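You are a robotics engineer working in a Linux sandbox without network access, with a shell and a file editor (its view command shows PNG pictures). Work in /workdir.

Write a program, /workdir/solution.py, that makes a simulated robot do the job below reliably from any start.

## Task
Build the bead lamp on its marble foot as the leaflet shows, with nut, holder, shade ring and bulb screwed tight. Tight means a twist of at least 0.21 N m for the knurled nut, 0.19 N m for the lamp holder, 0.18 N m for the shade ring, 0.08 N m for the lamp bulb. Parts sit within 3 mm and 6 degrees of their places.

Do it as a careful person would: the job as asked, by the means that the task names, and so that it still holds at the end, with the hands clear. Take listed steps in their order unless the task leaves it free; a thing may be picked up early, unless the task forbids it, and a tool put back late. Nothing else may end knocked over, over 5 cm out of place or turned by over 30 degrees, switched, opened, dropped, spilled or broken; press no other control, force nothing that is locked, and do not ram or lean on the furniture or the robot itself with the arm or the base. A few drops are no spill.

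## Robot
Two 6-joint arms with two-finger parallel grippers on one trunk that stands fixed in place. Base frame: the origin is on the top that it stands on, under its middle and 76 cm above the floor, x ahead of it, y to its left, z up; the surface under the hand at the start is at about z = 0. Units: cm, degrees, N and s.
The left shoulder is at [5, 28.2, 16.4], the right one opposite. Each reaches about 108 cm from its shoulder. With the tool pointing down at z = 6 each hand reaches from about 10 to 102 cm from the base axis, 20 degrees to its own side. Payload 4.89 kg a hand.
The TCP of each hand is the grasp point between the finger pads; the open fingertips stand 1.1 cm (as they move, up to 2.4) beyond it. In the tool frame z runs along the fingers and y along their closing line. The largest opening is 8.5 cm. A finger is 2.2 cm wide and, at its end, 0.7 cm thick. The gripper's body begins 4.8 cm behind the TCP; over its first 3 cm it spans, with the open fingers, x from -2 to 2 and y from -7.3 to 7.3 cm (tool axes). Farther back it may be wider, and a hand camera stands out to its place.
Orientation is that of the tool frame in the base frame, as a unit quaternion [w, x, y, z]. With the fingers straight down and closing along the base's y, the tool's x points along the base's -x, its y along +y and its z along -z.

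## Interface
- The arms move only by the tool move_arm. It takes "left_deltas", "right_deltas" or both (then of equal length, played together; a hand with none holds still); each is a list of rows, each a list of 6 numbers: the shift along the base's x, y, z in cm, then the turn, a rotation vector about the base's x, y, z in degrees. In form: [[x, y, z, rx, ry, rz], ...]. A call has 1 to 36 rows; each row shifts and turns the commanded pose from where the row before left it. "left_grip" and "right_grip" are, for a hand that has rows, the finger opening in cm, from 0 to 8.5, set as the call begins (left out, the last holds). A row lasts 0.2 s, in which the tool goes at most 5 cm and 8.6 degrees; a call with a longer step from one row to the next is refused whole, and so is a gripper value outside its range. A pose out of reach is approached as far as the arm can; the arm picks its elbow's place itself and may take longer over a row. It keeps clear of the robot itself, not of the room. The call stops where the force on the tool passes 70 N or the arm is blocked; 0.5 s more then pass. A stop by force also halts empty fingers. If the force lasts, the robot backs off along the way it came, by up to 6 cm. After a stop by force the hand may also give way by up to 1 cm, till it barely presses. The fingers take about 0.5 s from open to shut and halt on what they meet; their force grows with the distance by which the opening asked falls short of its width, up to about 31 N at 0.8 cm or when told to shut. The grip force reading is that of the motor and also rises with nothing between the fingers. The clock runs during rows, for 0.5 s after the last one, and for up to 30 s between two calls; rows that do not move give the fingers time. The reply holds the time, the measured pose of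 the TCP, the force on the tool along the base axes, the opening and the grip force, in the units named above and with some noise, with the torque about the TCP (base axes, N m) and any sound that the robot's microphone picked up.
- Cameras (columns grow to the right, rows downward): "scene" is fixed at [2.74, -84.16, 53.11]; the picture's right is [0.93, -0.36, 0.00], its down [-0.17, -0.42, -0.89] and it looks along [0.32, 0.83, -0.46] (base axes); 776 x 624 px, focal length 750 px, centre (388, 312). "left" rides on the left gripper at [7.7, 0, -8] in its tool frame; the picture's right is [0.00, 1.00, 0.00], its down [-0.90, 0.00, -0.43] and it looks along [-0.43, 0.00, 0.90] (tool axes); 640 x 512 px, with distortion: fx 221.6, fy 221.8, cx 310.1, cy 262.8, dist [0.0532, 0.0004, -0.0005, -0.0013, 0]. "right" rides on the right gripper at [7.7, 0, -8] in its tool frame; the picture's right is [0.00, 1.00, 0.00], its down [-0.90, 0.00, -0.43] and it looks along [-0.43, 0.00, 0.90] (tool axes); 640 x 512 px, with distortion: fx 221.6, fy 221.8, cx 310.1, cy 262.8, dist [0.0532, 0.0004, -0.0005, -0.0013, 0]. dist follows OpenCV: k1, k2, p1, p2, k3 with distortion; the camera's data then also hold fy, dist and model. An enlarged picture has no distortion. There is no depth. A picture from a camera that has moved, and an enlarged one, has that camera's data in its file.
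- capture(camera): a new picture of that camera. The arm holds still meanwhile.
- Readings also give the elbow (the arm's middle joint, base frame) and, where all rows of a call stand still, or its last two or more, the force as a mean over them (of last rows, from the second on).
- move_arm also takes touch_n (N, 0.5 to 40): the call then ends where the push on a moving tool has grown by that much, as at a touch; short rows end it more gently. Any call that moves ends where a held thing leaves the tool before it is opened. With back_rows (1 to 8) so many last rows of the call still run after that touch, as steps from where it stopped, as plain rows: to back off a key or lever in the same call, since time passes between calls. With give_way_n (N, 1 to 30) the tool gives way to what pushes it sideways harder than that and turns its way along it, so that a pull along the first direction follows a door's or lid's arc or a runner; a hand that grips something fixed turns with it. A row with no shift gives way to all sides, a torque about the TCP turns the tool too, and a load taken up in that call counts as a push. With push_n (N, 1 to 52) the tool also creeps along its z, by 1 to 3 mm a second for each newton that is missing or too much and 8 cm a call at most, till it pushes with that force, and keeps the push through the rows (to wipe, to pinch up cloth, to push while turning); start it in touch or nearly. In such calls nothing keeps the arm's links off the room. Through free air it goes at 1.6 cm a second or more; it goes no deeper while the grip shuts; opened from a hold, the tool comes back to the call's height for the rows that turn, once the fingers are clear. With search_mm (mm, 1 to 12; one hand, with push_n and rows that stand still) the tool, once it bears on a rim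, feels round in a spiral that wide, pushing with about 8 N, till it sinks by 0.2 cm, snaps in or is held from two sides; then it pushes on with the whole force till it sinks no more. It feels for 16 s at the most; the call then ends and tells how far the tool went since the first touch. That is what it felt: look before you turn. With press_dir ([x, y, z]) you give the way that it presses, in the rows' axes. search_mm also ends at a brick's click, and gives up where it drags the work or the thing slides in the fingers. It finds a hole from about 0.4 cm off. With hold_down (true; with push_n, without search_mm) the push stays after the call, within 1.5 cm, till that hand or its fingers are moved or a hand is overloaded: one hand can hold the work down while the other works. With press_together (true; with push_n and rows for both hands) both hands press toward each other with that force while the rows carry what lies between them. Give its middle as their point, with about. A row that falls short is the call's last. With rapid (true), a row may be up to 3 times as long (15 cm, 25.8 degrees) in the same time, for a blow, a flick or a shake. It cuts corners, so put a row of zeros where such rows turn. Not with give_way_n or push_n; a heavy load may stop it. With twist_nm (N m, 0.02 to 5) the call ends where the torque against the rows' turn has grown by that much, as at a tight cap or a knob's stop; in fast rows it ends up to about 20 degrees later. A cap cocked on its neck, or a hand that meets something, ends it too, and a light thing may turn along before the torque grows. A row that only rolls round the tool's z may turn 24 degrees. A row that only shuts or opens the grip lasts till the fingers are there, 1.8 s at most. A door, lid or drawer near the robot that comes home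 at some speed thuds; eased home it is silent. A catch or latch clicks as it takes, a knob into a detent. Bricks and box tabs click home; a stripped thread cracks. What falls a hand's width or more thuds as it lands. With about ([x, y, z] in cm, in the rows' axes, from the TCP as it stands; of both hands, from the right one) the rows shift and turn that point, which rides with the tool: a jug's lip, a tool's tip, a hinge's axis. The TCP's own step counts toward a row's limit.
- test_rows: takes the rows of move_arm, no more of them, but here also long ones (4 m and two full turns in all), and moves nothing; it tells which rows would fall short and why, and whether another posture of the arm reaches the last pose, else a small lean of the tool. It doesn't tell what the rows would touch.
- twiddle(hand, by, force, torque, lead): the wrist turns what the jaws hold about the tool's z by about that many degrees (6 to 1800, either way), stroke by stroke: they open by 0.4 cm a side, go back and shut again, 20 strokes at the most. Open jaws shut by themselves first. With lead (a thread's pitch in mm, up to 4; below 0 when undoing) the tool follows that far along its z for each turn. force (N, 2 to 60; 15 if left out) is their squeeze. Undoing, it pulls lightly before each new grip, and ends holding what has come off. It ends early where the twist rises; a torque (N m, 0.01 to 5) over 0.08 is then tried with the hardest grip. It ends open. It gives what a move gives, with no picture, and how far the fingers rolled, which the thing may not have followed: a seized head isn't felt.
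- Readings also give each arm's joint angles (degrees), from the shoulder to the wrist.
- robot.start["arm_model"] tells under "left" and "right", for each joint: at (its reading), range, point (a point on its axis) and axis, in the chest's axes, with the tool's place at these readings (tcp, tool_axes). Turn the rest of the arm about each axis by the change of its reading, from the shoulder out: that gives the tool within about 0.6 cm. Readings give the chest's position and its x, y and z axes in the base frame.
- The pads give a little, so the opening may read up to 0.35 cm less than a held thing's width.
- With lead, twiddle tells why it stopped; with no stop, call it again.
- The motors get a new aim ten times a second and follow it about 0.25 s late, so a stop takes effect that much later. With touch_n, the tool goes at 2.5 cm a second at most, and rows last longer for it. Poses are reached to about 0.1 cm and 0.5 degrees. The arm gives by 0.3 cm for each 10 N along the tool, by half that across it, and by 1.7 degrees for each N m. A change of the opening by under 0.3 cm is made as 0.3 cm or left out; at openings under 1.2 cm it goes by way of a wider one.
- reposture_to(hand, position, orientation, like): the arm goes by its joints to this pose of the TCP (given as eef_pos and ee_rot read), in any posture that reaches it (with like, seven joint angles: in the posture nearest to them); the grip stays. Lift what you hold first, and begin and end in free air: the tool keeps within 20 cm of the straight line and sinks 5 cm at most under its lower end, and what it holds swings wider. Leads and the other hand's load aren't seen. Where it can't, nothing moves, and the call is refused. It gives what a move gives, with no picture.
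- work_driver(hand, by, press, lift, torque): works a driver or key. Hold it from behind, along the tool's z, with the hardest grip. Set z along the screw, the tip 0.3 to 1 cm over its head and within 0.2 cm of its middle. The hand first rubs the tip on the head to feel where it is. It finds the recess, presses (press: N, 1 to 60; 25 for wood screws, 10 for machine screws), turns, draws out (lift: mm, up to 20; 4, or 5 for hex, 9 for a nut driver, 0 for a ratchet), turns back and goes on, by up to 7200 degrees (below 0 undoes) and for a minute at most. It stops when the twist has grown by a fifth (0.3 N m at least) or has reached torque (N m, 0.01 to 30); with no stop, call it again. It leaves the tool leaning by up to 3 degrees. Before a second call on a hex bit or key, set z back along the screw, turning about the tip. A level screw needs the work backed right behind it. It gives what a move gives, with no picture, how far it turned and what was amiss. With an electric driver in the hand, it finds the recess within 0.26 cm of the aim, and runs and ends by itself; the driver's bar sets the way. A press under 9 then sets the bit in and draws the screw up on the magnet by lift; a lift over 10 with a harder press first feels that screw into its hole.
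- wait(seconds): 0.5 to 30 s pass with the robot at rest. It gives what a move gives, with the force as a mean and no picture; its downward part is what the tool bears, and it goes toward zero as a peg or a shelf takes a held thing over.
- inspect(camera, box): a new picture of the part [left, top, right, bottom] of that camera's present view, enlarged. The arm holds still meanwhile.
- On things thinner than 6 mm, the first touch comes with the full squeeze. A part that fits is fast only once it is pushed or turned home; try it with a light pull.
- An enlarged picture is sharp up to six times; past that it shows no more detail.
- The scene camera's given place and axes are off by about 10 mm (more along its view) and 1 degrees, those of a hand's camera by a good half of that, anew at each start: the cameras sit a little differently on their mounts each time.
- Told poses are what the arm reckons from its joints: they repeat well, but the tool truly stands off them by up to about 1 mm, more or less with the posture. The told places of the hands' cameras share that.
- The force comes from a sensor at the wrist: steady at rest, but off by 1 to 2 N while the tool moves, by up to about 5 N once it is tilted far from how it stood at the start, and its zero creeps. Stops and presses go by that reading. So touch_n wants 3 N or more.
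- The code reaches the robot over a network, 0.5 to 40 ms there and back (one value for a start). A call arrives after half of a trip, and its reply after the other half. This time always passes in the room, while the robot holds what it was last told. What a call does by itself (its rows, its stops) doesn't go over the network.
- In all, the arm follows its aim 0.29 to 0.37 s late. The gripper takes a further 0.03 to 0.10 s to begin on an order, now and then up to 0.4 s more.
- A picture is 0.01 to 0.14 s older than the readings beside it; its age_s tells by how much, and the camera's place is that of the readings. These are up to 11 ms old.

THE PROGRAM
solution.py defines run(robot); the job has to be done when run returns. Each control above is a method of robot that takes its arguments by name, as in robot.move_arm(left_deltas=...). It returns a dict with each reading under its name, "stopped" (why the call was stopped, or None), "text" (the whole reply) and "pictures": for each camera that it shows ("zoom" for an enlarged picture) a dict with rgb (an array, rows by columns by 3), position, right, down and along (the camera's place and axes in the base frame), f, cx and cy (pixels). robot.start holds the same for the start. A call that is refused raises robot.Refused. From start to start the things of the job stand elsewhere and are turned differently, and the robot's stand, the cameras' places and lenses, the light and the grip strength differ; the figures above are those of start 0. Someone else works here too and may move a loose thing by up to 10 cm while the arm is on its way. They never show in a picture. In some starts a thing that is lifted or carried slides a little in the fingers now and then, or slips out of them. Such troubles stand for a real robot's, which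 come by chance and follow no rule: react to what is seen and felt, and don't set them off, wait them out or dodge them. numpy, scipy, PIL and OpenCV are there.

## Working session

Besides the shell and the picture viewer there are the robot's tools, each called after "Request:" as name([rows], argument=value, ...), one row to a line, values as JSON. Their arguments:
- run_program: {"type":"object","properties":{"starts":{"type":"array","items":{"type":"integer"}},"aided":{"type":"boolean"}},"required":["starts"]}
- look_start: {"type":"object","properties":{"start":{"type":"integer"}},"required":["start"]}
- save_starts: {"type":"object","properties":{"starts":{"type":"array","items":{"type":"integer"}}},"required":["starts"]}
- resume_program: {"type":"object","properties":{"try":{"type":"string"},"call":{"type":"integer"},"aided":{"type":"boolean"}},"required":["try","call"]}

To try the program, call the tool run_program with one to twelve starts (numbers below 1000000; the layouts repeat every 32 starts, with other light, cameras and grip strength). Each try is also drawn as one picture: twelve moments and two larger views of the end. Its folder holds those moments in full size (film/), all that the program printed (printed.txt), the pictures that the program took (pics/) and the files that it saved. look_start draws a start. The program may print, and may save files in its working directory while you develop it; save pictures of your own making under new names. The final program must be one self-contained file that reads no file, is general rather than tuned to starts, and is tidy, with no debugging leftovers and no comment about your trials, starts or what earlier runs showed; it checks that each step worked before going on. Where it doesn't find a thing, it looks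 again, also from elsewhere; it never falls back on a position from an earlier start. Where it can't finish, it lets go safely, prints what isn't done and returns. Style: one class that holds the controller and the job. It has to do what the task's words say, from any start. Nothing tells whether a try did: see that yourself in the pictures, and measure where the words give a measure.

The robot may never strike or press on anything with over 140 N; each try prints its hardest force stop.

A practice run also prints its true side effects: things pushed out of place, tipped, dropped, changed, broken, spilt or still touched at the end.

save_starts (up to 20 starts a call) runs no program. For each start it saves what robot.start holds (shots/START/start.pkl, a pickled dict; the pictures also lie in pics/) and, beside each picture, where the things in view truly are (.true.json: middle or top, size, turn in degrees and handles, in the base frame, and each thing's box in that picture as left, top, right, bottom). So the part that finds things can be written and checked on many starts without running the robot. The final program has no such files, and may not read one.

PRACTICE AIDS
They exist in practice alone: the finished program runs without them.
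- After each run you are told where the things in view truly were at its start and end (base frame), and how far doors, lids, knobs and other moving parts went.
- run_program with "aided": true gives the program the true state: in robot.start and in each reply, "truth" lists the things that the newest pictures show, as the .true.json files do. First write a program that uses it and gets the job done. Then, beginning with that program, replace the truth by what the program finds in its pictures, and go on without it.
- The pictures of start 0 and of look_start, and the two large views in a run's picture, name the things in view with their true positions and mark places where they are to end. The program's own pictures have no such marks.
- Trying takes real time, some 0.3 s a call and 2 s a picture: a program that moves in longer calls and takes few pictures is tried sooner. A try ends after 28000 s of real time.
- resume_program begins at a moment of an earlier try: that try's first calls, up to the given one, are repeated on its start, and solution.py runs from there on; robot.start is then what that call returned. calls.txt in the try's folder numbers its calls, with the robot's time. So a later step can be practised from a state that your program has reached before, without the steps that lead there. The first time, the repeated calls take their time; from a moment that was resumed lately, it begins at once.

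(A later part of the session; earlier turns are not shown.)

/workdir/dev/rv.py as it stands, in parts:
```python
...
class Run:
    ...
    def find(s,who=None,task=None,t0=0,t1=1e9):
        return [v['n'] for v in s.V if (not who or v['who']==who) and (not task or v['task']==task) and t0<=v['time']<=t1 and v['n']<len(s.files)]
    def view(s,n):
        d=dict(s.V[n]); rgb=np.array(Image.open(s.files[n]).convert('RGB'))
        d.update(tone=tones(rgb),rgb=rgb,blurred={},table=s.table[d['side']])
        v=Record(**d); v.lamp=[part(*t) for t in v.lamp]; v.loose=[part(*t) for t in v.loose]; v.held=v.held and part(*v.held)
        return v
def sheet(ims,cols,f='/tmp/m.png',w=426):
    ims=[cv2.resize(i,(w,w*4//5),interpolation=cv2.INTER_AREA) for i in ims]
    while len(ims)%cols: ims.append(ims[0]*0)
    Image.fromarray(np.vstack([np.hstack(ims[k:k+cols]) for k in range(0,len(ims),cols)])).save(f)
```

Request:
run_program(starts=[132,135,139,143,145,146,148,149,150,151,154,155], aided=true)

```text
start 132: the program ran to its end; ended at 1436 s after 1522 calls; force stops 0; side effects: none; picture: runs/031_start132/film.png
truly, at the start (base frame, cm): lamp collar middle [42.2, -13.9, 1.3], turned 96.0 degrees; oak bead middle [21.2, -24.0, 2.1], turned 146.0 degrees; lamp spacer middle [17.5, 10.8, 0.9], turned 169.0 degrees; teal bead middle [17.5, 3.3, 1.7], turned 119.0 degrees; lamp spacer middle [19.9, -5.3, 1.3], turned -4.0 degrees; red bead middle [26.2, 21.0, 1.3], turned -86.0 degrees; shade dish middle [24.0, -34.7, 1.4], turned -91.0 degrees; opal shade middle [34.6, -35.3, 4.5], turned 171.0 degrees; shade lid middle [36.5, -23.9, 2.2], turned -91.0 degrees; knurled nut middle [19.9, 26.7, 1.3], turned -145.0 degrees; lamp holder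 middle [19.8, 18.6, 2.4], turned -47.0 degrees; shade ring middle [21.8, -16.7, 1.6], turned -91.0 degrees; lamp bulb middle [29.2, -15.3, 3.6], turned -91.0 degrees; lid middle [66.0, 2.4, 10.7], turned 89.0 degrees; tea tin middle [66.0, 2.4, 5.7], turned 89.0 degrees; teapot lid middle [58.1, 21.8, 12.9], turned 109.0 degrees
truly, at the end (base frame, cm): lamp collar middle [31.6, -4.8, 2.3], turned 93.0 degrees; oak bead middle [31.7, -4.9, 4.2], turned -172.0 degrees; teal bead middle [31.6, -4.8, 7.5], turned 88.0 degrees; shade dish middle [31.7, -4.8, 14.3], turned -150.0 degrees; opal shade middle [31.6, -4.8, 17.6], turned 172.0 degrees; shade lid middle [31.5, -4.7, 21.9], turned -77.0 degrees
>] -> True right o1.59 <lid [0.03 0.   2.49] t0.1 s0.57>
[1412|4737] sight_load [] -> <lid [ 0.01 -0.08  2.49] t0.1 s0.62>  TRUE d[ 0.01 -0.12  0.01] t1
[1412|4738] spot [<shade [31.58 -4.85 17.6 ] t0.0 s0.00>] -> <shade [31.61 -4.85 17.6 ] t0.0 s0.79> 
[1412|4738] sight_guide [lid] -> True [31.61 -4.85] TRUE d[ 0.01 -0.05  0.  ] t0
[1420|4754]   act move_arm right [31.61, -4.76, 24.47] F [-0.1, 1.1, 1.1] Mz -0.02 o 1.56 stopped in row 16 (right hand): touch; the commanded pose now lies on the row's line, as far along as the tool got
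[1420|4755] sight_load [] -> <lid [ 0.01 -0.11  2.49] t0.1 s0.56>  TRUE d[ 0.11 -0.17  0.08] t0
[1420|4755] slip_on [lid] -> True 20.63
[1426|4767] spot [<lid [31.61 -4.85 21.9 ] t0.0 s0.00>] -> <lid [31.62 -4.79 21.9 ] t0.0 s0.54> 
[1428|4772] spot [<lid [31.61 -4.85 21.9 ] t0.0 s0.00>] -> <lid [31.6  -4.81 21.9 ] t0.0 s0.65> 
[1428|4772] in_place [lid] -> True <lid [31.61 -4.79 21.86] t0.4 s0.60> TRUE d[ 0.11 -0.09 -0.04] t0
lid: done
cpu 101.035748246

start 135: the program ran to its end; ended at 1510 s after 1513 calls; force stops 0; side effects: none; picture: runs/031_start135/film.png
truly, at the start (base frame, cm): lamp collar middle [36.2, -17.4, 1.4], turned -90.0 degrees; oak bead middle [23.5, -27.7, 2.1], turned -90.0 degrees; lamp spacer middle [24.4, 6.5, 1.1], turned 5.0 degrees; teal bead middle [20.7, 0.1, 1.9], turned -90.0 degrees; red bead middle [20.6, 18.3, 1.7], turned -90.0 degrees; shade dish middle [23.6, -37.7, 1.4], turned -90.0 degrees; opal shade middle [35.9, -41.6, 4.5], turned -73.0 degrees; shade lid middle [35.9, -26.6, 2.2], turned -90.0 degrees; knurled nut middle [20.6, 24.5, 1.3], turned -90.0 degrees; lamp holder middle [20.6, 12.1, 2.4], turned -90.0 degrees; shade ring middle [19.7, -21.4, 1.6], turned -7.0 degrees; lamp bulb middle [26.0, -22.4, 2.1], turned -120.0 degrees; lid middle [65.1, 0.0, 10.7], turned 90.0 degrees; sugar bowl lid middle [50.1, -1.1, 7.6], turned 90.0 degrees; teapot lid middle [56.9, 19.3, 12.9], turned 110.0 degrees; tea tin middle [65.1, 0.0, 5.7], turned 90.0 degrees
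truly, at the end (base frame, cm): lamp collar middle [31.1, -7.7, 2.3], turned -139.0 degrees; oak bead middle [31.1, -7.7, 4.2], turned -169.0 degrees; lamp spacer middle [31.1, -7.7, 9.0], turned -11.0 degrees; teal bead middle [31.1, -7.7, 7.5], turned -171.0 degrees; lamp spacer middle [31.0, -7.7, 5.9], turned -7.0 degrees; red bead middle [31.1, -7.6, 10.3], turned -164.0 degrees; shade dish middle [31.2, -7.7, 14.3], turned -176.0 degrees; opal shade middle [31.2, -7.7, 17.6], turned -77.0 degrees; shade lid middle [31.2, -7.7, 21.9], turned -29.0 degrees; knurled nut middle [31.1, -7.7, 11.7], turned -17.0 degrees
truly, parts that move: kettle lid turns from 0 (shut) to 82 (open) degrees: -0 at the start, -0 to -0 on the way, -0 at the end
ean0>] -> True right o1.57 <lid [0.   0.   2.52] t0.3 s0.55>
[1486|5102] sight_load [] -> <lid [0.01 0.05 2.52] t0.3 s0.61>  TRUE d[-0.11  0.09 -0.06] t0
[1486|5104] spot [<shade [31.14 -7.72 17.6 ] t0.0 s0.00>] -> <shade [31.16 -7.67 17.6 ] t0.0 s0.77> 
[1486|5104] sight_guide [lid] -> True [31.16 -7.67] TRUE d[-0.04  0.03  0.  ] t0
[1494|5118]   act move_arm right [31.16, -7.74, 24.42] F [-0.5, -0.2, 1.8] Mz 0.01 o 1.57 stopped in row 16 (right hand): touch; the commanded pose now lies on the row's line, as far along as the tool got
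[1494|5120] sight_load [] -> <lid [-0.03  0.06  2.52] t0.3 s0.56>  TRUE d[ 0.01  0.02 -0.  ] t0
[1494|5120] slip_on [lid] -> True 20.55
[1500|5132] spot [<lid [31.16 -7.67 21.9 ] t0.0 s0.00>] -> <lid [31.18 -7.68 21.9 ] t0.0 s0.59> 
[1502|5136] spot [<lid [31.16 -7.67 21.9 ] t0.0 s0.00>] -> <lid [31.21 -7.68 21.9 ] t0.0 s0.64> 
[1502|5136] in_place [lid] -> True <lid [31.2  -7.67 21.89] t0.4 s0.60> TRUE d[ 0.    0.03 -0.01] t0
lid: done
cpu 89.669387017

start 139: the program ran to its end; ended at 1561 s after 884 calls; force stops 0; side effects: none; picture: runs/031_start139/film.png
truly, at the start (base frame, cm): lamp collar middle [38.6, -7.9, 1.4], turned -95.0 degrees; oak bead middle [25.1, -17.0, 2.1], turned -95.0 degrees; lamp spacer middle [30.0, 20.9, 0.9], turned 162.0 degrees; teal bead middle [24.9, 11.0, 1.9], turned -95.0 degrees; lamp spacer middle [24.3, 1.8, 1.1], turned -63.0 degrees; red bead middle [26.5, 29.1, 1.7], turned -95.0 degrees; shade dish middle [24.2, -26.9, 1.4], turned -95.0 degrees; opal shade middle [34.1, -34.4, 4.3], turned 139.0 degrees; shade lid middle [37.5, -17.1, 2.2], turned -95.0 degrees; knurled nut middle [27.0, 35.3, 1.3], turned -95.0 degrees; lamp holder middle [24.8, 22.9, 2.4], turned 158.0 degrees; shade ring middle [24.5, -10.4, 1.6], turned -175.0 degrees; lamp bulb middle [30.9, -8.0, 3.6], turned -95.0 degrees; teapot lid middle [62.7, 26.7, 12.9], turned 105.0 degrees; leaflet middle [60.9, -21.8, 13.3], turned -102.0 degrees; kettle lid middle [58.6, 53.4, 21.5], turned to -0.0 degrees (shut 0.0, open 82.0)
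truly, at the end (base frame, cm): lamp collar middle [34.5, 2.2, 2.3], turned 170.0 degrees; oak bead middle [34.5, 2.1, 4.2], turned -138.0 degrees; lamp spacer middle [34.5, 2.2, 9.0], turned 149.0 degrees; teal bead middle [34.5, 2.2, 7.5], turned -119.0 degrees; lamp spacer middle [34.5, 2.2, 5.9], turned 102.0 degrees; red bead middle [34.5, 2.2, 10.3], turned -50.0 degrees; shade dish middle [34.5, 2.2, 14.3], turned -102.0 degrees; opal shade middle [34.6, 2.3, 17.6], turned 48.0 degrees; shade lid middle [34.6, 2.3, 21.9], turned -80.0 degrees; knurled nut middle [34.5, 2.2, 11.7], turned 37.0 degrees
truly, parts that move: kettle lid turns from 0 (shut) to 82 (open) degrees: -0 at the start, -0 to -0 on the way, -0 at the end
8   4.78] yaw-15 lean0>] -> [<lid [ 37.46 -17.12   2.15] t0.0 s0.60>, <v>]  TRUE d[-0.04 -0.02 -0.05] t0
[1529|5383] close_on [<lid [ 37.46 -17.12   2.15] t0.0 s0.60>, <[ 37.46 -17.12   4.67] yaw-15 lean0>] -> True right o1.56 <lid [-0.02  0.    2.62] t0.1 s0.60>
[1536|5396] sight_load [] -> <lid [ 0.01 -0.02  2.62] t0.1 s0.63>  TRUE d[-0.07  0.02  0.04] t1
[1536|5397] spot [<shade [34.53  2.25 17.6 ] t0.0 s0.00>] -> <shade [34.55  2.29 17.6 ] t0.0 s0.79> 
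[1536|5397] sight_guide [lid] -> True [34.55  2.29] TRUE d[-0.05 -0.01  0.  ] t0
[1544|5412] sight_load [] -> <lid [-0.01 -0.04  2.62] t0.1 s0.63>  TRUE d[-0.04 -0.02  0.01] t0
[1544|5412] slip_on [lid] -> True 20.56
[1550|5424] spot [<lid [34.55  2.29 21.9 ] t0.0 s0.00>] -> <lid [34.55  2.3  21.9 ] t0.0 s0.57> 
[1552|5428] spot [<lid [34.55  2.29 21.9 ] t0.0 s0.00>] -> <lid [34.58  2.29 21.9 ] t0.0 s0.64> 
[1552|5428] in_place [lid] -> True <lid [34.58  2.3  21.87] t0.3 s0.60> TRUE d[-0.02  0.   -0.03] t0
lid: done
cpu 82.12375233

start 143: the program ran to its end; ended at 2647 s after 1662 calls; force stops 0; side effects: none; picture: runs/031_start143/film.png
truly, at the start (base frame, cm): lamp collar middle [36.0, -8.2, 1.4], turned -94.0 degrees; oak bead middle [22.7, -17.6, 2.1], turned -94.0 degrees; lamp spacer middle [28.9, 25.4, 0.5], turned 47.0 degrees; teal bead middle [21.8, 10.3, 1.9], turned -94.0 degrees; lamp spacer middle [20.9, 2.4, 1.3], turned 11.0 degrees; red bead middle [22.4, 34.8, 1.7], turned -52.0 degrees; shade dish middle [22.1, -27.6, 1.4], turned -94.0 degrees; opal shade middle [37.0, -30.7, 4.5], turned 162.0 degrees; shade lid middle [35.1, -17.4, 2.2], turned -94.0 degrees; knurled nut middle [17.9, 16.8, 1.0], turned -80.0 degrees; lamp holder middle [17.9, 22.5, 2.1], turned -167.0 degrees; shade ring middle [20.9, -9.5, 1.6], turned -94.0 degrees; lamp bulb middle [28.3, -8.4, 3.6], turned -94.0 degrees; leaflet middle [57.4, -22.9, 13.3], turned -99.0 degrees; teapot lid middle [59.2, 27.0, 12.9], turned 106.0 degrees; lid middle [66.0, 7.2, 10.7], turned 86.0 degrees
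truly, at the end (base frame, cm): lamp collar middle [31.7, 1.9, 2.3], turned -135.0 degrees; oak bead middle [31.6, 1.9, 4.2], turned -71.0 degrees; lamp spacer middle [31.6, 1.9, 9.0], turned 46.0 degrees; teal bead middle [31.6, 1.9, 7.5], turned -139.0 degrees; shade dish middle [31.7, 1.9, 14.3], turned -95.0 degrees; opal shade middle [37.0, -30.7, 4.5], turned 162.0 degrees; shade lid middle [35.1, -17.4, 2.2], turned -94.0 degrees; lamp holder middle [31.6, 1.9, 14.1], turned -73.0 degrees; shade ring middle [31.6, 1.9, 14.7], turned -55.0 degrees; lamp bulb middle [34.2, 15.9, 2.8], turned 145.0 degrees
truly, parts that move: kettle lid turns from 0 (shut) to 82 (open) degrees: -0 at the start, -0 to -0 on the way, -0 at the end
 row's line, as far along as the tool got
[2588|8832] set_down [] -> None 
[2593|8839] examine [<bulb [34.71 15.84  2.8 ] t0.0 s1.00>, <[34.71 15.84  4.82] yaw-0 lean0>] -> [<bulb [34.18 15.78  2.8 ] t0.0 s0.78>, <v>]  TRUE d[ 0.08 -0.02  0.  ] t0
[2601|8850] close_on [<bulb [34.18 15.78  2.8 ] t0.0 s0.78>, <[34.18 15.78  4.82] yaw-0 lean0>] -> True right o3.08 <bulb [0.03 0.   2.09] t0.4 s0.78>
[2608|8861] sight_load [] -> <bulb [-0.26 -0.05  2.18] t10.1 s0.64>  TRUE d[ 0.03  0.33 -0.13] t1
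[2608|8863] spot [<holder [31.67  1.9  14.1 ] t0.0 s0.00>] -> <holder [31.67  1.9  14.1 ] t0.0 s0.52> 
[2608|8863] sight_guide [bulb] -> True [31.67  1.9 ] TRUE d[ 0.07 -0.    0.  ] t0
[2616|8879]   act move_arm left [33.08, 7.35, 3.81] F [-6.7, 2.3, 29.2] Mz 0.01 o 0.0 
[2618|8888] sight_load [] -> <bulb [-0.39 -0.02  2.05] t17.8 s0.74>  TRUE d[-0.01  0.45 -0.01] t1
Stopped: the bulb and the lamp could not be lined up. Not done: bulb, shade, lid.
[2640|8926] set_down [] -> None 
cpu 96.458299154

start 145: the program ran to its end; ended at 1308 s after 747 calls; force stops 0; side effects: none; picture: runs/031_start145/film.png
truly, at the start (base frame, cm): lamp collar middle [45.1, -10.7, 1.4], turned 9.0 degrees; oak bead middle [29.8, -21.5, 2.1], turned -83.0 degrees; lamp spacer middle [20.7, 10.8, 1.3], turned 29.0 degrees; teal bead middle [26.7, 10.8, 1.9], turned -34.0 degrees; lamp spacer middle [24.7, -0.6, 1.3], turned -83.0 degrees; red bead middle [21.8, 23.9, 1.7], turned -83.0 degrees; shade dish middle [31.0, -31.4, 1.4], turned -83.0 degrees; opal shade middle [41.9, -33.6, 4.5], turned 6.0 degrees; shade lid middle [42.7, -21.5, 2.2], turned 74.0 degrees; knurled nut middle [19.0, 28.7, 1.3], turned 23.0 degrees; lamp holder middle [22.5, 17.8, 2.4], turned -83.0 degrees; shade ring middle [25.2, -13.5, 1.6], turned -27.0 degrees; lamp bulb middle [33.7, -11.5, 3.6], turned -83.0 degrees; teapot lid middle [57.8, 28.9, 12.9], turned 117.0 degrees; teapot middle [57.9, 28.6, 5.9], turned 117.0 degrees; lid middle [68.1, 10.7, 10.7], turned 97.0 degrees
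truly, at the end (base frame, cm): oak bead middle [35.2, -0.7, 4.2], turned -106.0 degrees; teal bead middle [35.2, -0.7, 7.5], turned -43.0 degrees; shade dish middle [35.2, -0.8, 14.3], turned -30.0 degrees; opal shade middle [35.3, -0.8, 17.6], turned 11.0 degrees; shade lid middle [35.3, -0.8, 21.9], turned 74.0 degrees
21.49   4.73] yaw-0 lean0>] -> [<lid [ 42.65 -21.51   2.15] t0.0 s0.55>, <v>]  TRUE d[-0.05 -0.01 -0.05] t0
[1276|4826] close_on [<lid [ 42.65 -21.51   2.15] t0.0 s0.55>, <[ 42.65 -21.51   4.67] yaw-0 lean0>] -> True right o1.61 <lid [-0.02  0.    2.51] t0.2 s0.55>
[1283|4838] sight_load [] -> <lid [0.01 0.02 2.51] t0.2 s0.60>  TRUE d[-0.04  0.01 -0.01] t0
[1283|4840] spot [<shade [35.22 -0.85 17.6 ] t0.0 s0.00>] -> <shade [35.2  -0.84 17.6 ] t0.0 s0.78> 
[1283|4840] sight_guide [lid] -> True [35.2  -0.84] TRUE d[-0.1  -0.04  0.  ] t0
[1292|4860] sight_load [] -> <lid [-0.01  0.01  2.51] t0.2 s0.56>  TRUE d[-0.05  0.01  0.01] t0
[1292|4860] slip_on [lid] -> True 20.56
[1298|4871] spot [<lid [35.2  -0.84 21.9 ] t0.0 s0.00>] -> <lid [35.26 -0.77 21.9 ] t0.0 s0.59> 
[1300|4875] spot [<lid [35.2  -0.84 21.9 ] t0.0 s0.00>] -> <lid [35.22 -0.78 21.9 ] t0.0 s0.62> 
[1300|4875] in_place [lid] -> True <lid [35.23 -0.77 21.9 ] t0.5 s0.60> TRUE d[-0.07  0.03  0.  ] t0
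lid: done
cpu 79.968341862

start 146: the program ran to its end; ended at 1742 s after 1026 calls; force stops 0; side effects: none; picture: runs/031_start146/film.png
truly, at the start (base frame, cm): lamp collar middle [40.9, -5.8, 1.4], turned -83.0 degrees; oak bead middle [29.5, -17.5, 2.1], turned -83.0 degrees; lamp spacer middle [22.8, 16.0, 1.3], turned -83.0 degrees; teal bead middle [23.6, 9.8, 1.9], turned -83.0 degrees; lamp spacer middle [23.7, 1.4, 1.3], turned 68.0 degrees; red bead middle [21.4, 27.9, 1.7], turned -83.0 degrees; shade dish middle [33.3, -26.3, 1.4], turned -79.0 degrees; opal shade middle [43.0, -26.1, 4.5], turned -83.0 degrees; shade lid middle [41.7, -15.0, 2.2], turned -83.0 degrees; knurled nut middle [19.8, 33.3, 1.3], turned 173.0 degrees; lamp holder middle [22.2, 21.8, 2.4], turned -83.0 degrees; shade ring middle [26.3, -9.8, 1.6], turned -83.0 degrees; lamp bulb middle [33.3, -7.4, 3.6], turned -83.0 degrees; teapot lid middle [57.4, 33.0, 12.9], turned 117.0 degrees; sugar bowl lid middle [52.9, 12.0, 7.6], turned 97.0 degrees; leaflet middle [63.1, -17.8, 13.3], turned -85.0 degrees
truly, at the end (base frame, cm): lamp collar middle [34.8, 3.4, 2.3], turned -143.0 degrees; oak bead middle [34.8, 3.3, 4.2], turned -82.0 degrees; teal bead middle [34.8, 3.4, 7.5], turned -63.0 degrees; shade dish middle [34.8, 3.4, 14.3], turned -51.0 degrees; opal shade middle [34.9, 3.3, 17.6], turned -83.0 degrees; shade lid middle [34.8, 3.3, 21.9], turned -99.0 degrees; lamp bulb middle [34.8, 3.4, 16.6], turned -33.0 degrees
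truly, parts that move: kettle lid turns from 0 (shut) to 82 (open) degrees: -0 at the start, -0 to -0 on the way, -0 at the end
5.02   4.81] yaw15 lean0>] -> [<lid [ 41.71 -14.94   2.15] t0.0 s0.56>, <v>]  TRUE d[ 0.01  0.06 -0.05] t0
[1711|6154] close_on [<lid [ 41.71 -14.94   2.15] t0.0 s0.56>, <[ 41.71 -14.94   4.67] yaw15 lean0>] -> True right o1.56 <lid [-0.03  0.    2.54] t0.4 s0.56>
[1718|6165] sight_load [] -> <lid [-0.04  0.06  2.54] t0.4 s0.56>  TRUE d[ 0.04  0.08 -0.03] t1
[1718|6166] spot [<shade [34.86  3.42 17.6 ] t0.0 s0.00>] -> <shade [34.84  3.38 17.6 ] t0.0 s0.76> 
[1718|6166] sight_guide [lid] -> True [34.84  3.38] TRUE d[-0.06  0.08  0.  ] t0
[1726|6180] sight_load [] -> <lid [-0.06  0.08  2.54] t0.4 s0.53>  TRUE d[ 0.12  0.09 -0.01] t0
[1726|6180] slip_on [lid] -> True 20.54
[1731|6191] spot [<lid [34.84  3.38 21.9 ] t0.0 s0.00>] -> <lid [34.89  3.4  21.9 ] t0.0 s0.56> 
[1734|6195] spot [<lid [34.84  3.38 21.9 ] t0.0 s0.00>] -> <lid [34.87  3.41 21.9 ] t0.0 s0.61> 
[1734|6195] in_place [lid] -> True <lid [34.87  3.39 21.94] t0.4 s0.59> TRUE d[0.07 0.09 0.04] t0
lid: done
cpu 105.915157219

start 148: the program ran to its end; ended at 1688 s after 1691 calls; force stops 0; side effects: none; picture: runs/031_start148/film.png
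truly, at the start (base frame, cm): lamp collar middle [37.1, -19.0, 1.4], turned -84.0 degrees; oak bead middle [25.4, -30.4, 2.1], turned -84.0 degrees; lamp spacer middle [22.8, 6.5, 1.1], turned -3.0 degrees; teal bead middle [24.0, 1.4, 1.6], turned -158.0 degrees; lamp spacer middle [16.0, -4.5, 0.9], turned 26.0 degrees; red bead middle [18.2, 15.1, 1.7], turned -84.0 degrees; shade dish middle [26.4, -40.4, 1.4], turned -84.0 degrees; opal shade middle [38.8, -39.3, 4.5], turned -84.0 degrees; shade lid middle [37.7, -28.2, 2.2], turned -84.0 degrees; knurled nut middle [17.6, 21.3, 1.3], turned -84.0 degrees; lamp holder middle [16.3, 9.1, 2.4], turned -93.0 degrees; shade ring middle [23.8, -21.1, 1.6], turned -123.0 degrees; lamp bulb middle [29.5, -20.5, 3.6], turned -84.0 degrees; leaflet middle [59.9, -27.9, 13.3], turned -83.0 degrees; lid middle [64.2, 1.0, 10.7], turned 96.0 degrees; teapot lid middle [54.2, 19.5, 12.9], turned 116.0 degrees
truly, at the end (base frame, cm): lamp collar middle [31.1, -9.8, 2.3], turned -136.0 degrees; oak bead middle [31.1, -9.7, 4.2], turned -142.0 degrees; teal bead middle [31.0, -9.8, 7.5], turned 176.0 degrees; shade dish middle [31.1, -9.8, 14.3], turned -159.0 degrees; opal shade middle [31.1, -9.8, 17.6], turned -84.0 degrees; shade lid middle [31.1, -9.8, 21.9], turned -69.0 degrees
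truly, parts that move: kettle lid turns from 0 (shut) to 82 (open) degrees: -0 at the start, -0 to -0 on the way, -0 at the end
an0>] -> True right o1.61 <lid [0.02 0.   2.57] t0.1 s0.57>
[1663|5941] sight_load [] -> <lid [-0.05 -0.01  2.57] t0.1 s0.62>  TRUE d[ 0.03 -0.04  0.06] t0
[1663|5943] spot [<shade [31.18 -9.82 17.6 ] t0.0 s0.00>] -> <shade [31.17 -9.82 17.6 ] t0.0 s0.80> 
[1663|5943] sight_guide [lid] -> True [31.17 -9.82] TRUE d[ 0.07 -0.02  0.  ] t0
[1671|5956]   act move_arm right [31.17, -9.84, 24.54] F [0.4, 0.3, 0.9] Mz 0.02 o 1.61 stopped in row 16 (right hand): touch; the commanded pose now lies on the row's line, as far along as the tool got
[1671|5957] sight_load [] -> <lid [-0.   -0.    2.57] t0.1 s0.59>  TRUE d[ 0.07 -0.04  0.07] t0
[1671|5957] slip_on [lid] -> True 20.62
[1677|5968] spot [<lid [31.17 -9.82 21.9 ] t0.0 s0.00>] -> <lid [31.19 -9.85 21.9 ] t0.0 s0.61> 
[1680|5972] spot [<lid [31.17 -9.82 21.9 ] t0.0 s0.00>] -> <lid [31.2  -9.79 21.9 ] t0.0 s0.65> 
[1680|5972] in_place [lid] -> True <lid [31.18 -9.82 21.94] t0.3 s0.63> TRUE d[ 0.08 -0.02  0.04] t0
lid: done
cpu 91.816792607

start 149: the program ran to its end; ended at 1402 s after 815 calls; force stops 0; side effects: none; picture: runs/031_start149/film.png
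truly, at the start (base frame, cm): lamp collar middle [45.0, -10.6, 1.4], turned -56.0 degrees; oak bead middle [26.6, -24.3, 2.1], turned 141.0 degrees; lamp spacer middle [23.0, 12.3, 1.3], turned -53.0 degrees; teal bead middle [22.9, 3.7, 1.9], turned -83.0 degrees; lamp spacer middle [23.2, -5.6, 1.0], turned 101.0 degrees; red bead middle [22.1, 27.8, 1.7], turned -67.0 degrees; shade dish middle [30.5, -33.5, 1.4], turned -83.0 degrees; opal shade middle [43.3, -38.6, 4.3], turned 6.0 degrees; shade lid middle [42.5, -21.3, 2.2], turned -158.0 degrees; knurled nut middle [26.2, 21.5, 0.5], turned 27.0 degrees; lamp holder middle [18.4, 17.6, 2.4], turned 53.0 degrees; shade ring middle [25.8, -15.9, 1.6], turned -83.0 degrees; lamp bulb middle [32.9, -13.5, 3.6], turned -83.0 degrees; teapot lid middle [56.4, 27.3, 12.9], turned 117.0 degrees; lid middle [66.9, 9.2, 10.7], turned 97.0 degrees; sugar bowl lid middle [52.2, 6.2, 7.6], turned 97.0 degrees
truly, at the end (base frame, cm): lamp collar middle [34.1, -2.7, 2.3], turned -57.0 degrees; oak bead middle [34.1, -2.6, 4.2], turned 151.0 degrees; teal bead middle [34.1, -2.7, 7.5], turned -141.0 degrees; shade dish middle [34.1, -2.6, 14.3], turned -23.0 degrees; opal shade middle [34.2, -2.6, 17.6], turned 93.0 degrees; shade lid middle [34.2, -2.6, 21.9], turned -158.0 degrees; lamp bulb middle [34.1, -2.7, 16.6], turned -31.0 degrees
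truly, parts that move: kettle lid turns from 0 (shut) to 82 (open) degrees: -0 at the start, -0 to -0 on the way, -0 at the end
21.19   4.68] yaw-0 lean0>] -> [<lid [ 42.41 -21.23   2.15] t0.0 s0.56>, <v>]  TRUE d[-0.09  0.07 -0.05] t0
[1371|4891] close_on [<lid [ 42.41 -21.23   2.15] t0.0 s0.56>, <[ 42.41 -21.23   4.67] yaw-0 lean0>] -> True right o1.59 <lid [-0.03  0.    2.52] t0.2 s0.56>
[1377|4902] sight_load [] -> <lid [-0.03  0.01  2.52] t0.2 s0.61>  TRUE d[-0.06  0.05  0.01] t0
[1377|4904] spot [<shade [34.07 -2.59 17.6 ] t0.0 s0.00>] -> <shade [34.07 -2.55 17.6 ] t0.0 s0.77> 
[1377|4904] sight_guide [lid] -> True [34.07 -2.55] TRUE d[-0.13  0.05  0.  ] t0
[1385|4920] sight_load [] -> <lid [0.   0.01 2.53] t3.8 s0.62>  TRUE d[-0.12  0.06  0.02] t0
[1385|4920] slip_on [lid] -> True 20.58
[1391|4933] spot [<lid [34.07 -2.55 21.9 ] t0.0 s0.00>] -> <lid [34.12 -2.55 21.9 ] t0.0 s0.63> 
[1393|4937] spot [<lid [34.07 -2.55 21.9 ] t0.0 s0.00>] -> <lid [34.13 -2.55 21.9 ] t0.0 s0.65> 
[1393|4937] in_place [lid] -> True <lid [34.14 -2.53 21.87] t0.2 s0.63> TRUE d[-0.06  0.07 -0.03] t0
lid: done
cpu 81.376846983

start 150: the program ran to its end; ended at 1551 s after 1597 calls; force stops 0; side effects: none; picture: runs/031_start150/film.png
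truly, at the start (base frame, cm): lamp collar middle [37.7, -16.9, 1.4], turned -97.0 degrees; oak bead middle [22.8, -26.5, 2.1], turned -109.0 degrees; lamp spacer middle [25.2, 10.0, 1.3], turned 88.0 degrees; teal bead middle [21.2, 2.6, 1.9], turned 141.0 degrees; lamp spacer middle [20.0, -3.4, 1.1], turned 11.0 degrees; red bead middle [28.7, 19.9, 1.7], turned -28.0 degrees; opal shade middle [36.2, -43.1, 4.4], turned 61.0 degrees; shade lid middle [36.4, -26.0, 2.2], turned -97.0 degrees; knurled nut middle [27.2, 26.6, 1.3], turned -97.0 degrees; lamp holder middle [25.8, 14.3, 2.4], turned -97.0 degrees; shade ring middle [22.6, -17.3, 1.6], turned -97.0 degrees; lamp bulb middle [30.0, -16.7, 3.6], turned -97.0 degrees; teapot lid middle [62.7, 17.1, 12.9], turned 103.0 degrees; leaflet middle [57.4, -31.6, 13.3], turned -96.0 degrees; sugar bowl lid middle [53.5, -2.3, 7.6], turned 83.0 degrees; lid middle [68.5, -3.0, 10.7], turned 83.0 degrees
truly, at the end (base frame, cm): lamp collar middle [33.8, -6.6, 2.3], turned -134.0 degrees; oak bead middle [33.8, -6.6, 4.2], turned -162.0 degrees; teal bead middle [33.8, -6.6, 7.5], turned 57.0 degrees; shade dish middle [33.8, -6.6, 14.3], turned -121.0 degrees; opal shade middle [33.8, -6.6, 17.6], turned -14.0 degrees; shade lid middle [33.8, -6.6, 21.9], turned -97.0 degrees
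truly, parts that move: kettle lid turns from 0 (shut) to 82 (open) degrees: -0 at the start, -0 to -0 on the way, -0 at the end
26.01   4.62] yaw-0 lean0>] -> [<lid [ 36.34 -26.01   2.15] t0.0 s0.59>, <v>]  TRUE d[-0.06 -0.01 -0.05] t0
[1520|5166] close_on [<lid [ 36.34 -26.01   2.15] t0.0 s0.59>, <[ 36.34 -26.01   4.67] yaw-0 lean0>] -> True right o1.57 <lid [0.03 0.   2.59] t0.4 s0.59>
[1527|5179] sight_load [] -> <lid [ 0.04 -0.05  2.59] t0.4 s0.62>  TRUE d[-0.07 -0.04  0.04] t0
[1527|5181] spot [<shade [33.74 -6.61 17.6 ] t0.0 s0.00>] -> <shade [33.76 -6.62 17.6 ] t0.0 s0.79> 
[1527|5181] sight_guide [lid] -> True [33.76 -6.62] TRUE d[-0.04 -0.02  0.  ] t0
[1534|5197] sight_load [] -> <lid [ 0.04 -0.08  2.59] t0.4 s0.61>  TRUE d[-0.06 -0.03  0.04] t0
[1534|5197] slip_on [lid] -> True 20.59
[1540|5209] spot [<lid [33.76 -6.62 21.9 ] t0.0 s0.00>] -> <lid [33.81 -6.6  21.9 ] t0.0 s0.52> 
[1543|5213] spot [<lid [33.76 -6.62 21.9 ] t0.0 s0.00>] -> <lid [33.77 -6.53 21.9 ] t0.0 s0.65> 
[1543|5213] in_place [lid] -> True <lid [33.75 -6.57 21.99] t0.1 s0.58> TRUE d[-0.05  0.03  0.09] t0
lid: done
cpu 92.672910186

start 151: the program ran to its end; ended at 1436 s after 863 calls; force stops 0; side effects: none; picture: runs/031_start151/film.png
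truly, at the start (base frame, cm): lamp collar middle [43.4, -8.3, 1.4], turned -46.0 degrees; oak bead middle [27.2, -19.5, 2.1], turned -45.0 degrees; lamp spacer middle [22.6, 13.6, 1.3], turned -85.0 degrees; teal bead middle [22.2, 7.6, 1.9], turned -3.0 degrees; lamp spacer middle [23.8, 0.9, 1.3], turned -85.0 degrees; red bead middle [19.0, 26.0, 1.7], turned 74.0 degrees; shade dish middle [29.3, -30.0, 1.4], turned -85.0 degrees; opal shade middle [42.5, -33.1, 4.5], turned -15.0 degrees; shade lid middle [42.5, -19.7, 2.2], turned -53.0 degrees; knurled nut middle [24.8, 31.3, 1.1], turned 168.0 degrees; lamp holder middle [22.1, 19.4, 2.4], turned -85.0 degrees; shade ring middle [25.4, -12.3, 1.6], turned -85.0 degrees; lamp bulb middle [32.5, -10.1, 3.6], turned -85.0 degrees; teapot lid middle [57.6, 29.7, 12.9], turned 115.0 degrees; leaflet middle [64.1, -19.3, 13.3], turned -88.0 degrees; lid middle [67.4, 11.2, 10.7], turned 95.0 degrees
truly, at the end (base frame, cm): lamp collar middle [34.2, 0.6, 2.3], turned 26.0 degrees; oak bead middle [34.2, 0.6, 4.2], turned -20.0 degrees; lamp spacer middle [34.2, 0.6, 5.9], turned -152.0 degrees; teal bead middle [34.2, 0.6, 7.5], turned 1.0 degrees; lamp spacer middle [34.2, 0.6, 9.0], turned -175.0 degrees; red bead middle [34.2, 0.6, 10.3], turned 69.0 degrees; shade dish middle [34.2, 0.6, 14.3], turned -49.0 degrees; opal shade middle [42.5, -33.1, 4.5], turned -15.0 degrees; shade lid middle [42.5, -19.7, 2.2], turned -53.0 degrees; knurled nut middle [34.2, 0.6, 11.7], turned -131.0 degrees; lamp holder middle [34.2, 0.6, 14.1], turned 5.0 degrees; shade ring middle [34.2, 0.6, 14.7], turned -66.0 degrees; lamp bulb middle [36.9, 14.6, 2.8], turned -175.0 degrees
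truly, parts that move: kettle lid turns from 0 (shut) to 82 (open) degrees: -0 at the start, -0 to -0 on the way, -0 at the end
0.0 s0.81>, <v>]  TRUE d[0.07 0.05 0.  ] t1
[1391|4777] close_on [<bulb [36.87 14.55  2.8 ] t0.0 s0.81>, <[36.87 14.55  4.82] yaw-0 lean0>] -> True right o3.08 <bulb [-0.    0.    2.03] t0.1 s0.81>
[1398|4789] sight_load [] -> <bulb [-0.21 -0.03  2.06] t11.1 s0.63>  TRUE d[0.04 0.33 0.03] t0
[1398|4791] spot [<holder [34.24  0.6  14.1 ] t0.0 s0.00>] -> <holder [34.24  0.6  14.1 ] t0.0 s0.55> 
[1398|4791] sight_guide [bulb] -> True [34.24  0.6 ] TRUE d[ 0.04 -0.    0.  ] t0
[1406|4809]   act move_arm left [35.67, 5.99, 3.78] F [-6.2, 1.9, 29.1] Mz 0.07 o 0.0 
[1408|4819] sight_load [] -> <bulb [-0.34  0.01  1.96] t19.3 s0.72>  TRUE d[-0.    0.45  0.03] t0
Stopped: the bulb and the lamp could not be lined up. Not done: bulb, shade, lid.
[1424|4851]   act move_arm right [36.98, 14.56, 4.81] F [-0.1, -0.7, -0.4] Mz 0.0 o 3.08 stopped in row 12 (right hand): touch; the commanded pose now lies on the row's line, as far along as the tool got
[1429|4859] set_down [] -> None 
cpu 84.590923686

start 154: the program ran to its end; ended at 1623 s after 1678 calls; force stops 0; side effects: none; picture: runs/031_start154/film.png
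truly, at the start (base frame, cm): lamp collar middle [35.7, -18.5, 1.4], turned -97.0 degrees; oak bead middle [25.0, -26.7, 2.1], turned -44.0 degrees; lamp spacer middle [27.0, 7.0, 1.1], turned -27.0 degrees; teal bead middle [19.8, 1.9, 1.9], turned 13.0 degrees; lamp spacer middle [21.8, -5.6, 1.3], turned -97.0 degrees; red bead middle [24.7, 18.9, 1.7], turned -97.0 degrees; shade dish middle [22.3, -37.5, 1.4], turned 167.0 degrees; opal shade middle [33.0, -38.7, 4.5], turned -97.0 degrees; shade lid middle [34.3, -27.6, 2.2], turned -97.0 degrees; knurled nut middle [28.2, 24.9, 1.3], turned 143.0 degrees; lamp holder middle [24.0, 12.8, 2.4], turned -97.0 degrees; shade ring middle [20.6, -18.9, 1.6], turned -97.0 degrees; lamp bulb middle [28.0, -18.2, 3.6], turned -97.0 degrees; teapot lid middle [60.8, 15.4, 12.9], turned 103.0 degrees; lid middle [66.6, -4.8, 10.7], turned 83.0 degrees; teapot middle [60.9, 15.0, 5.9], turned 103.0 degrees
truly, at the end (base frame, cm): oak bead middle [31.8, -8.1, 4.2], turned -63.0 degrees; teal bead middle [31.9, -8.2, 7.5], turned 2.0 degrees; shade dish middle [31.9, -8.2, 14.3], turned 163.0 degrees; opal shade middle [31.9, -8.2, 17.6], turned -97.0 degrees; shade lid middle [31.9, -8.1, 21.9], turned -82.0 degrees
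truly, parts that move: kettle lid turns from 0 (shut) to 82 (open) degrees: -0 at the start, -0 to -0 on the way, -0 at the end
] -> True right o1.55 <lid [-0.01  0.    2.6 ] t0.2 s0.60>
[1599|5933] sight_load [] -> <lid [ 0.04 -0.01  2.44] t3.8 s0.63>  TRUE d[ 0.   -0.02  0.15] t0
[1599|5935] spot [<shade [31.94 -8.19 17.6 ] t0.0 s0.00>] -> <shade [31.89 -8.17 17.6 ] t0.0 s0.81> 
[1599|5935] sight_guide [lid] -> True [31.89 -8.17] TRUE d[-0.01  0.03  0.  ] t0
[1607|5949]   act move_arm right [32.07, -8.09, 24.55] F [0.0, -1.5, 2.0] Mz 0.03 o 1.55 stopped in row 15 (right hand): touch; the commanded pose now lies on the row's line, as far along as the tool got
[1607|5950] sight_load [] -> <lid [ 0.1  -0.03  2.44] t3.8 s0.67>  TRUE d[-0.08 -0.05  0.22] t0
[1607|5950] slip_on [lid] -> True 20.77
[1612|5961] spot [<lid [31.89 -8.17 21.9 ] t0.0 s0.00>] -> <lid [32.   -8.12 21.9 ] t0.0 s0.55> 
[1615|5965] spot [<lid [31.89 -8.17 21.9 ] t0.0 s0.00>] -> <lid [31.99 -8.08 21.9 ] t0.0 s0.66> 
[1615|5965] in_place [lid] -> True <lid [31.96 -8.12 21.98] t0.4 s0.61> TRUE d[ 0.06 -0.02  0.08] t0
lid: done
cpu 86.570833862

start 155: the program ran to its end; ended at 1303 s after 761 calls; force stops 0; side effects: none; picture: runs/031_start155/film.png
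truly, at the start (base frame, cm): lamp collar middle [38.7, -5.6, 1.4], turned -172.0 degrees; oak bead middle [22.9, -14.8, 2.1], turned -94.0 degrees; lamp spacer middle [22.4, 19.3, 1.3], turned -94.0 degrees; teal bead middle [19.8, 13.0, 1.9], turned -16.0 degrees; lamp spacer middle [21.6, 6.6, 1.3], turned -94.0 degrees; red bead middle [27.4, 30.3, 1.3], turned -39.0 degrees; shade dish middle [20.0, -24.3, 1.4], turned -172.0 degrees; opal shade middle [34.3, -28.8, 4.5], turned -57.0 degrees; shade lid middle [35.4, -14.6, 2.2], turned -94.0 degrees; knurled nut middle [20.4, 31.8, 1.3], turned -177.0 degrees; lamp holder middle [22.7, 25.0, 2.4], turned -94.0 degrees; shade ring middle [21.1, -6.7, 1.6], turned -94.0 degrees; lamp bulb middle [28.5, -5.7, 3.6], turned -94.0 degrees; leaflet middle [57.4, -19.5, 13.3], turned -103.0 degrees; teapot lid middle [59.4, 29.8, 12.9], turned 106.0 degrees; teapot middle [59.5, 29.5, 5.9], turned 106.0 degrees
truly, at the end (base frame, cm): oak bead middle [31.9, 4.6, 4.2], turned -136.0 degrees; teal bead middle [31.9, 4.7, 7.5], turned -10.0 degrees; shade dish middle [31.9, 4.6, 14.3], turned 171.0 degrees; opal shade middle [31.9, 4.7, 17.6], turned -57.0 degrees; shade lid middle [31.9, 4.8, 21.9], turned -79.0 degrees
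truly, parts that move: kettle lid turns from 0 (shut) to 82 (open) degrees: -0 at the start, -0 to -0 on the way, -0 at the end
.6    4.82] yaw-15 lean0>] -> [<lid [ 35.28 -14.62   2.15] t0.0 s0.56>, <v>]  TRUE d[-0.12 -0.02 -0.05] t0
[1273|4778] close_on [<lid [ 35.28 -14.62   2.15] t0.0 s0.56>, <[ 35.28 -14.62   4.67] yaw-15 lean0>] -> True right o1.55 <lid [0.04 0.   2.51] t0.1 s0.56>
[1279|4790] sight_load [] -> <lid [ 0.05 -0.01  2.51] t0.1 s0.63>  TRUE d[-0.08 -0.01 -0.06] t0
[1279|4792] spot [<shade [31.77  4.66 17.6 ] t0.0 s0.00>] -> <shade [31.81  4.72 17.6 ] t0.0 s0.77> 
[1279|4792] sight_guide [lid] -> True [31.81  4.72] TRUE d[-0.09  0.02  0.  ] t0
[1287|4808] sight_load [] -> <lid [ 0.05 -0.    2.51] t0.1 s0.62>  TRUE d[-0.06 -0.04 -0.  ] t0
[1287|4808] slip_on [lid] -> True 20.55
[1292|4819] spot [<lid [31.81  4.72 21.9 ] t0.0 s0.00>] -> <lid [31.8   4.77 21.9 ] t0.0 s0.54> 
[1294|4824] spot [<lid [31.81  4.72 21.9 ] t0.0 s0.00>] -> <lid [31.83  4.69 21.9 ] t0.0 s0.65> 
[1294|4824] in_place [lid] -> True <lid [31.86  4.77 21.81] t0.2 s0.60> TRUE d[-0.04 -0.03 -0.09] t0
lid: done
cpu 83.831541179
```

```bash
cd /workdir; for r in runs/030_* runs/031_*; do echo -n "${r#runs/}: "; grep 'sight_load.*<bulb' $r/printed.txt | sed -E 's/.*\] (t[0-9.]+ s[0-9.]+)>.* (t[0-9]+)/\1\/\2;/' | head -9 | tr '\n' ' '; echo; done; cd dev; python - <<'E'
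from rv import *
ims=[]
for name in ('031_start151','031_start143'):
    R=Run(name); ns=R.find('sight_load','bulb')
    for n in ns[:3]:
        v=R.view(n); T=[t for t in v.truth if t['name']=='lamp bulb']
        print(n,T)
        ims.append(v.rgb)
sheet(ims,3)
E
```

```text
030_start121: t3.8 s0.64/t4; t3.8 s0.67/t4; 
030_start64: t0.2 s0.58/t1; t0.2 s0.65/t1; 
030_start66: t0.6 s0.60/t5; t4.4 s0.64/t5; 
030_start72: t3.3 s0.60/t4; t4.1 s0.73/t4; 
030_start76: t4.9 s0.54/t5; t4.9 s0.64/t4; 
030_start77: t0.4 s0.51/t1; t0.4 s0.56/t1; 
030_start78: t5.5 s0.60/t6; t5.5 s0.67/t6; 
030_start88: t0.3 s0.51/t1; t0.3 s0.64/t1; 
031_start132: t0.1 s0.57/t1; t0.1 s0.67/t1; 
031_start135: t12.2 s0.63/t3; t2.5 s0.68/t3; 
031_start139: t0.4 s0.62/t1; t0.4 s0.54/t1; 
031_start143: t9.8 s0.60/t2; t17.8 s0.73/t2; t10.0 s0.62/t1; t15.8 s0.72/t1; t15.8 s0.70/t2; t20.6 s0.68/t4; t10.8 s0.65/t0; t17.6 s0.74/t0; t0.0 s0.57/t1; 
031_start145: t0.3 s0.58/t1; t0.3 s0.65/t1; 
031_start146: t0.1 s0.53/t1; t0.1 s0.64/t1; 
031_start148: t0.2 s0.57/t0; t0.2 s0.57/t1; 
031_start149: t0.1 s0.64/t0; t0.1 s0.68/t1; 
031_start150: t11.5 s0.63/t1; t23.9 s0.70/t1; t11.0 s0.58/t1; t15.9 s0.71/t1; t24.4 s0.70/t1; t11.3 s0.66/t0; t0.5 s0.65/t0; 
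031_start151: t10.4 s0.67/t1; t18.3 s0.68/t1; t10.4 s0.66/t1; t18.5 s0.70/t1; t10.7 s0.64/t0; t18.7 s0.72/t0; t10.3 s0.64/t1; t18.5 s0.69/t1; t10.6 s0.65/t1; 
031_start154: t0.3 s0.68/t1; t0.3 s0.67/t1; 
031_start155: t0.2 s0.66/t1; t0.2 s0.59/t1; 
92 [{'name': 'lamp bulb', 'centre': [34.2, 2.9, 22.0], 'size': [3.2, 3.2, 5.6], 'yaw': -85.0, 'tilt': 1, 'foot_top_z': [19.2, 24.8]}]
94 [{'name': 'lamp bulb', 'centre': [34.2, 2.9, 22.0], 'size': [3.2, 3.2, 5.6], 'yaw': -85.0, 'tilt': 1, 'foot_top_z': [19.2, 24.9]}]
97 [{'name': 'lamp bulb', 'centre': [34.3, 2.9, 22.0], 'size': [3.2, 3.2, 5.6], 'yaw': -86.0, 'tilt': 1, 'foot_top_z': [19.2, 24.9]}]
109 [{'name': 'lamp bulb', 'centre': [31.7, 4.0, 22.1], 'size': [3.2, 3.2, 5.6], 'yaw': -109.0, 'tilt': 2, 'foot_top_z': [19.2, 24.9]}]
111 [{'name': 'lamp bulb', 'centre': [31.6, 4.1, 22.1], 'size': [3.2, 3.2, 5.6], 'yaw': -109.0, 'tilt': 2, 'foot_top_z': [19.2, 25.0]}]
114 [{'name': 'lamp bulb', 'centre': [31.7, 4.2, 22.0], 'size': [3.2, 3.2, 5.6], 'yaw': -109.0, 'tilt': 1, 'foot_top_z': [19.2, 24.8]}]
```

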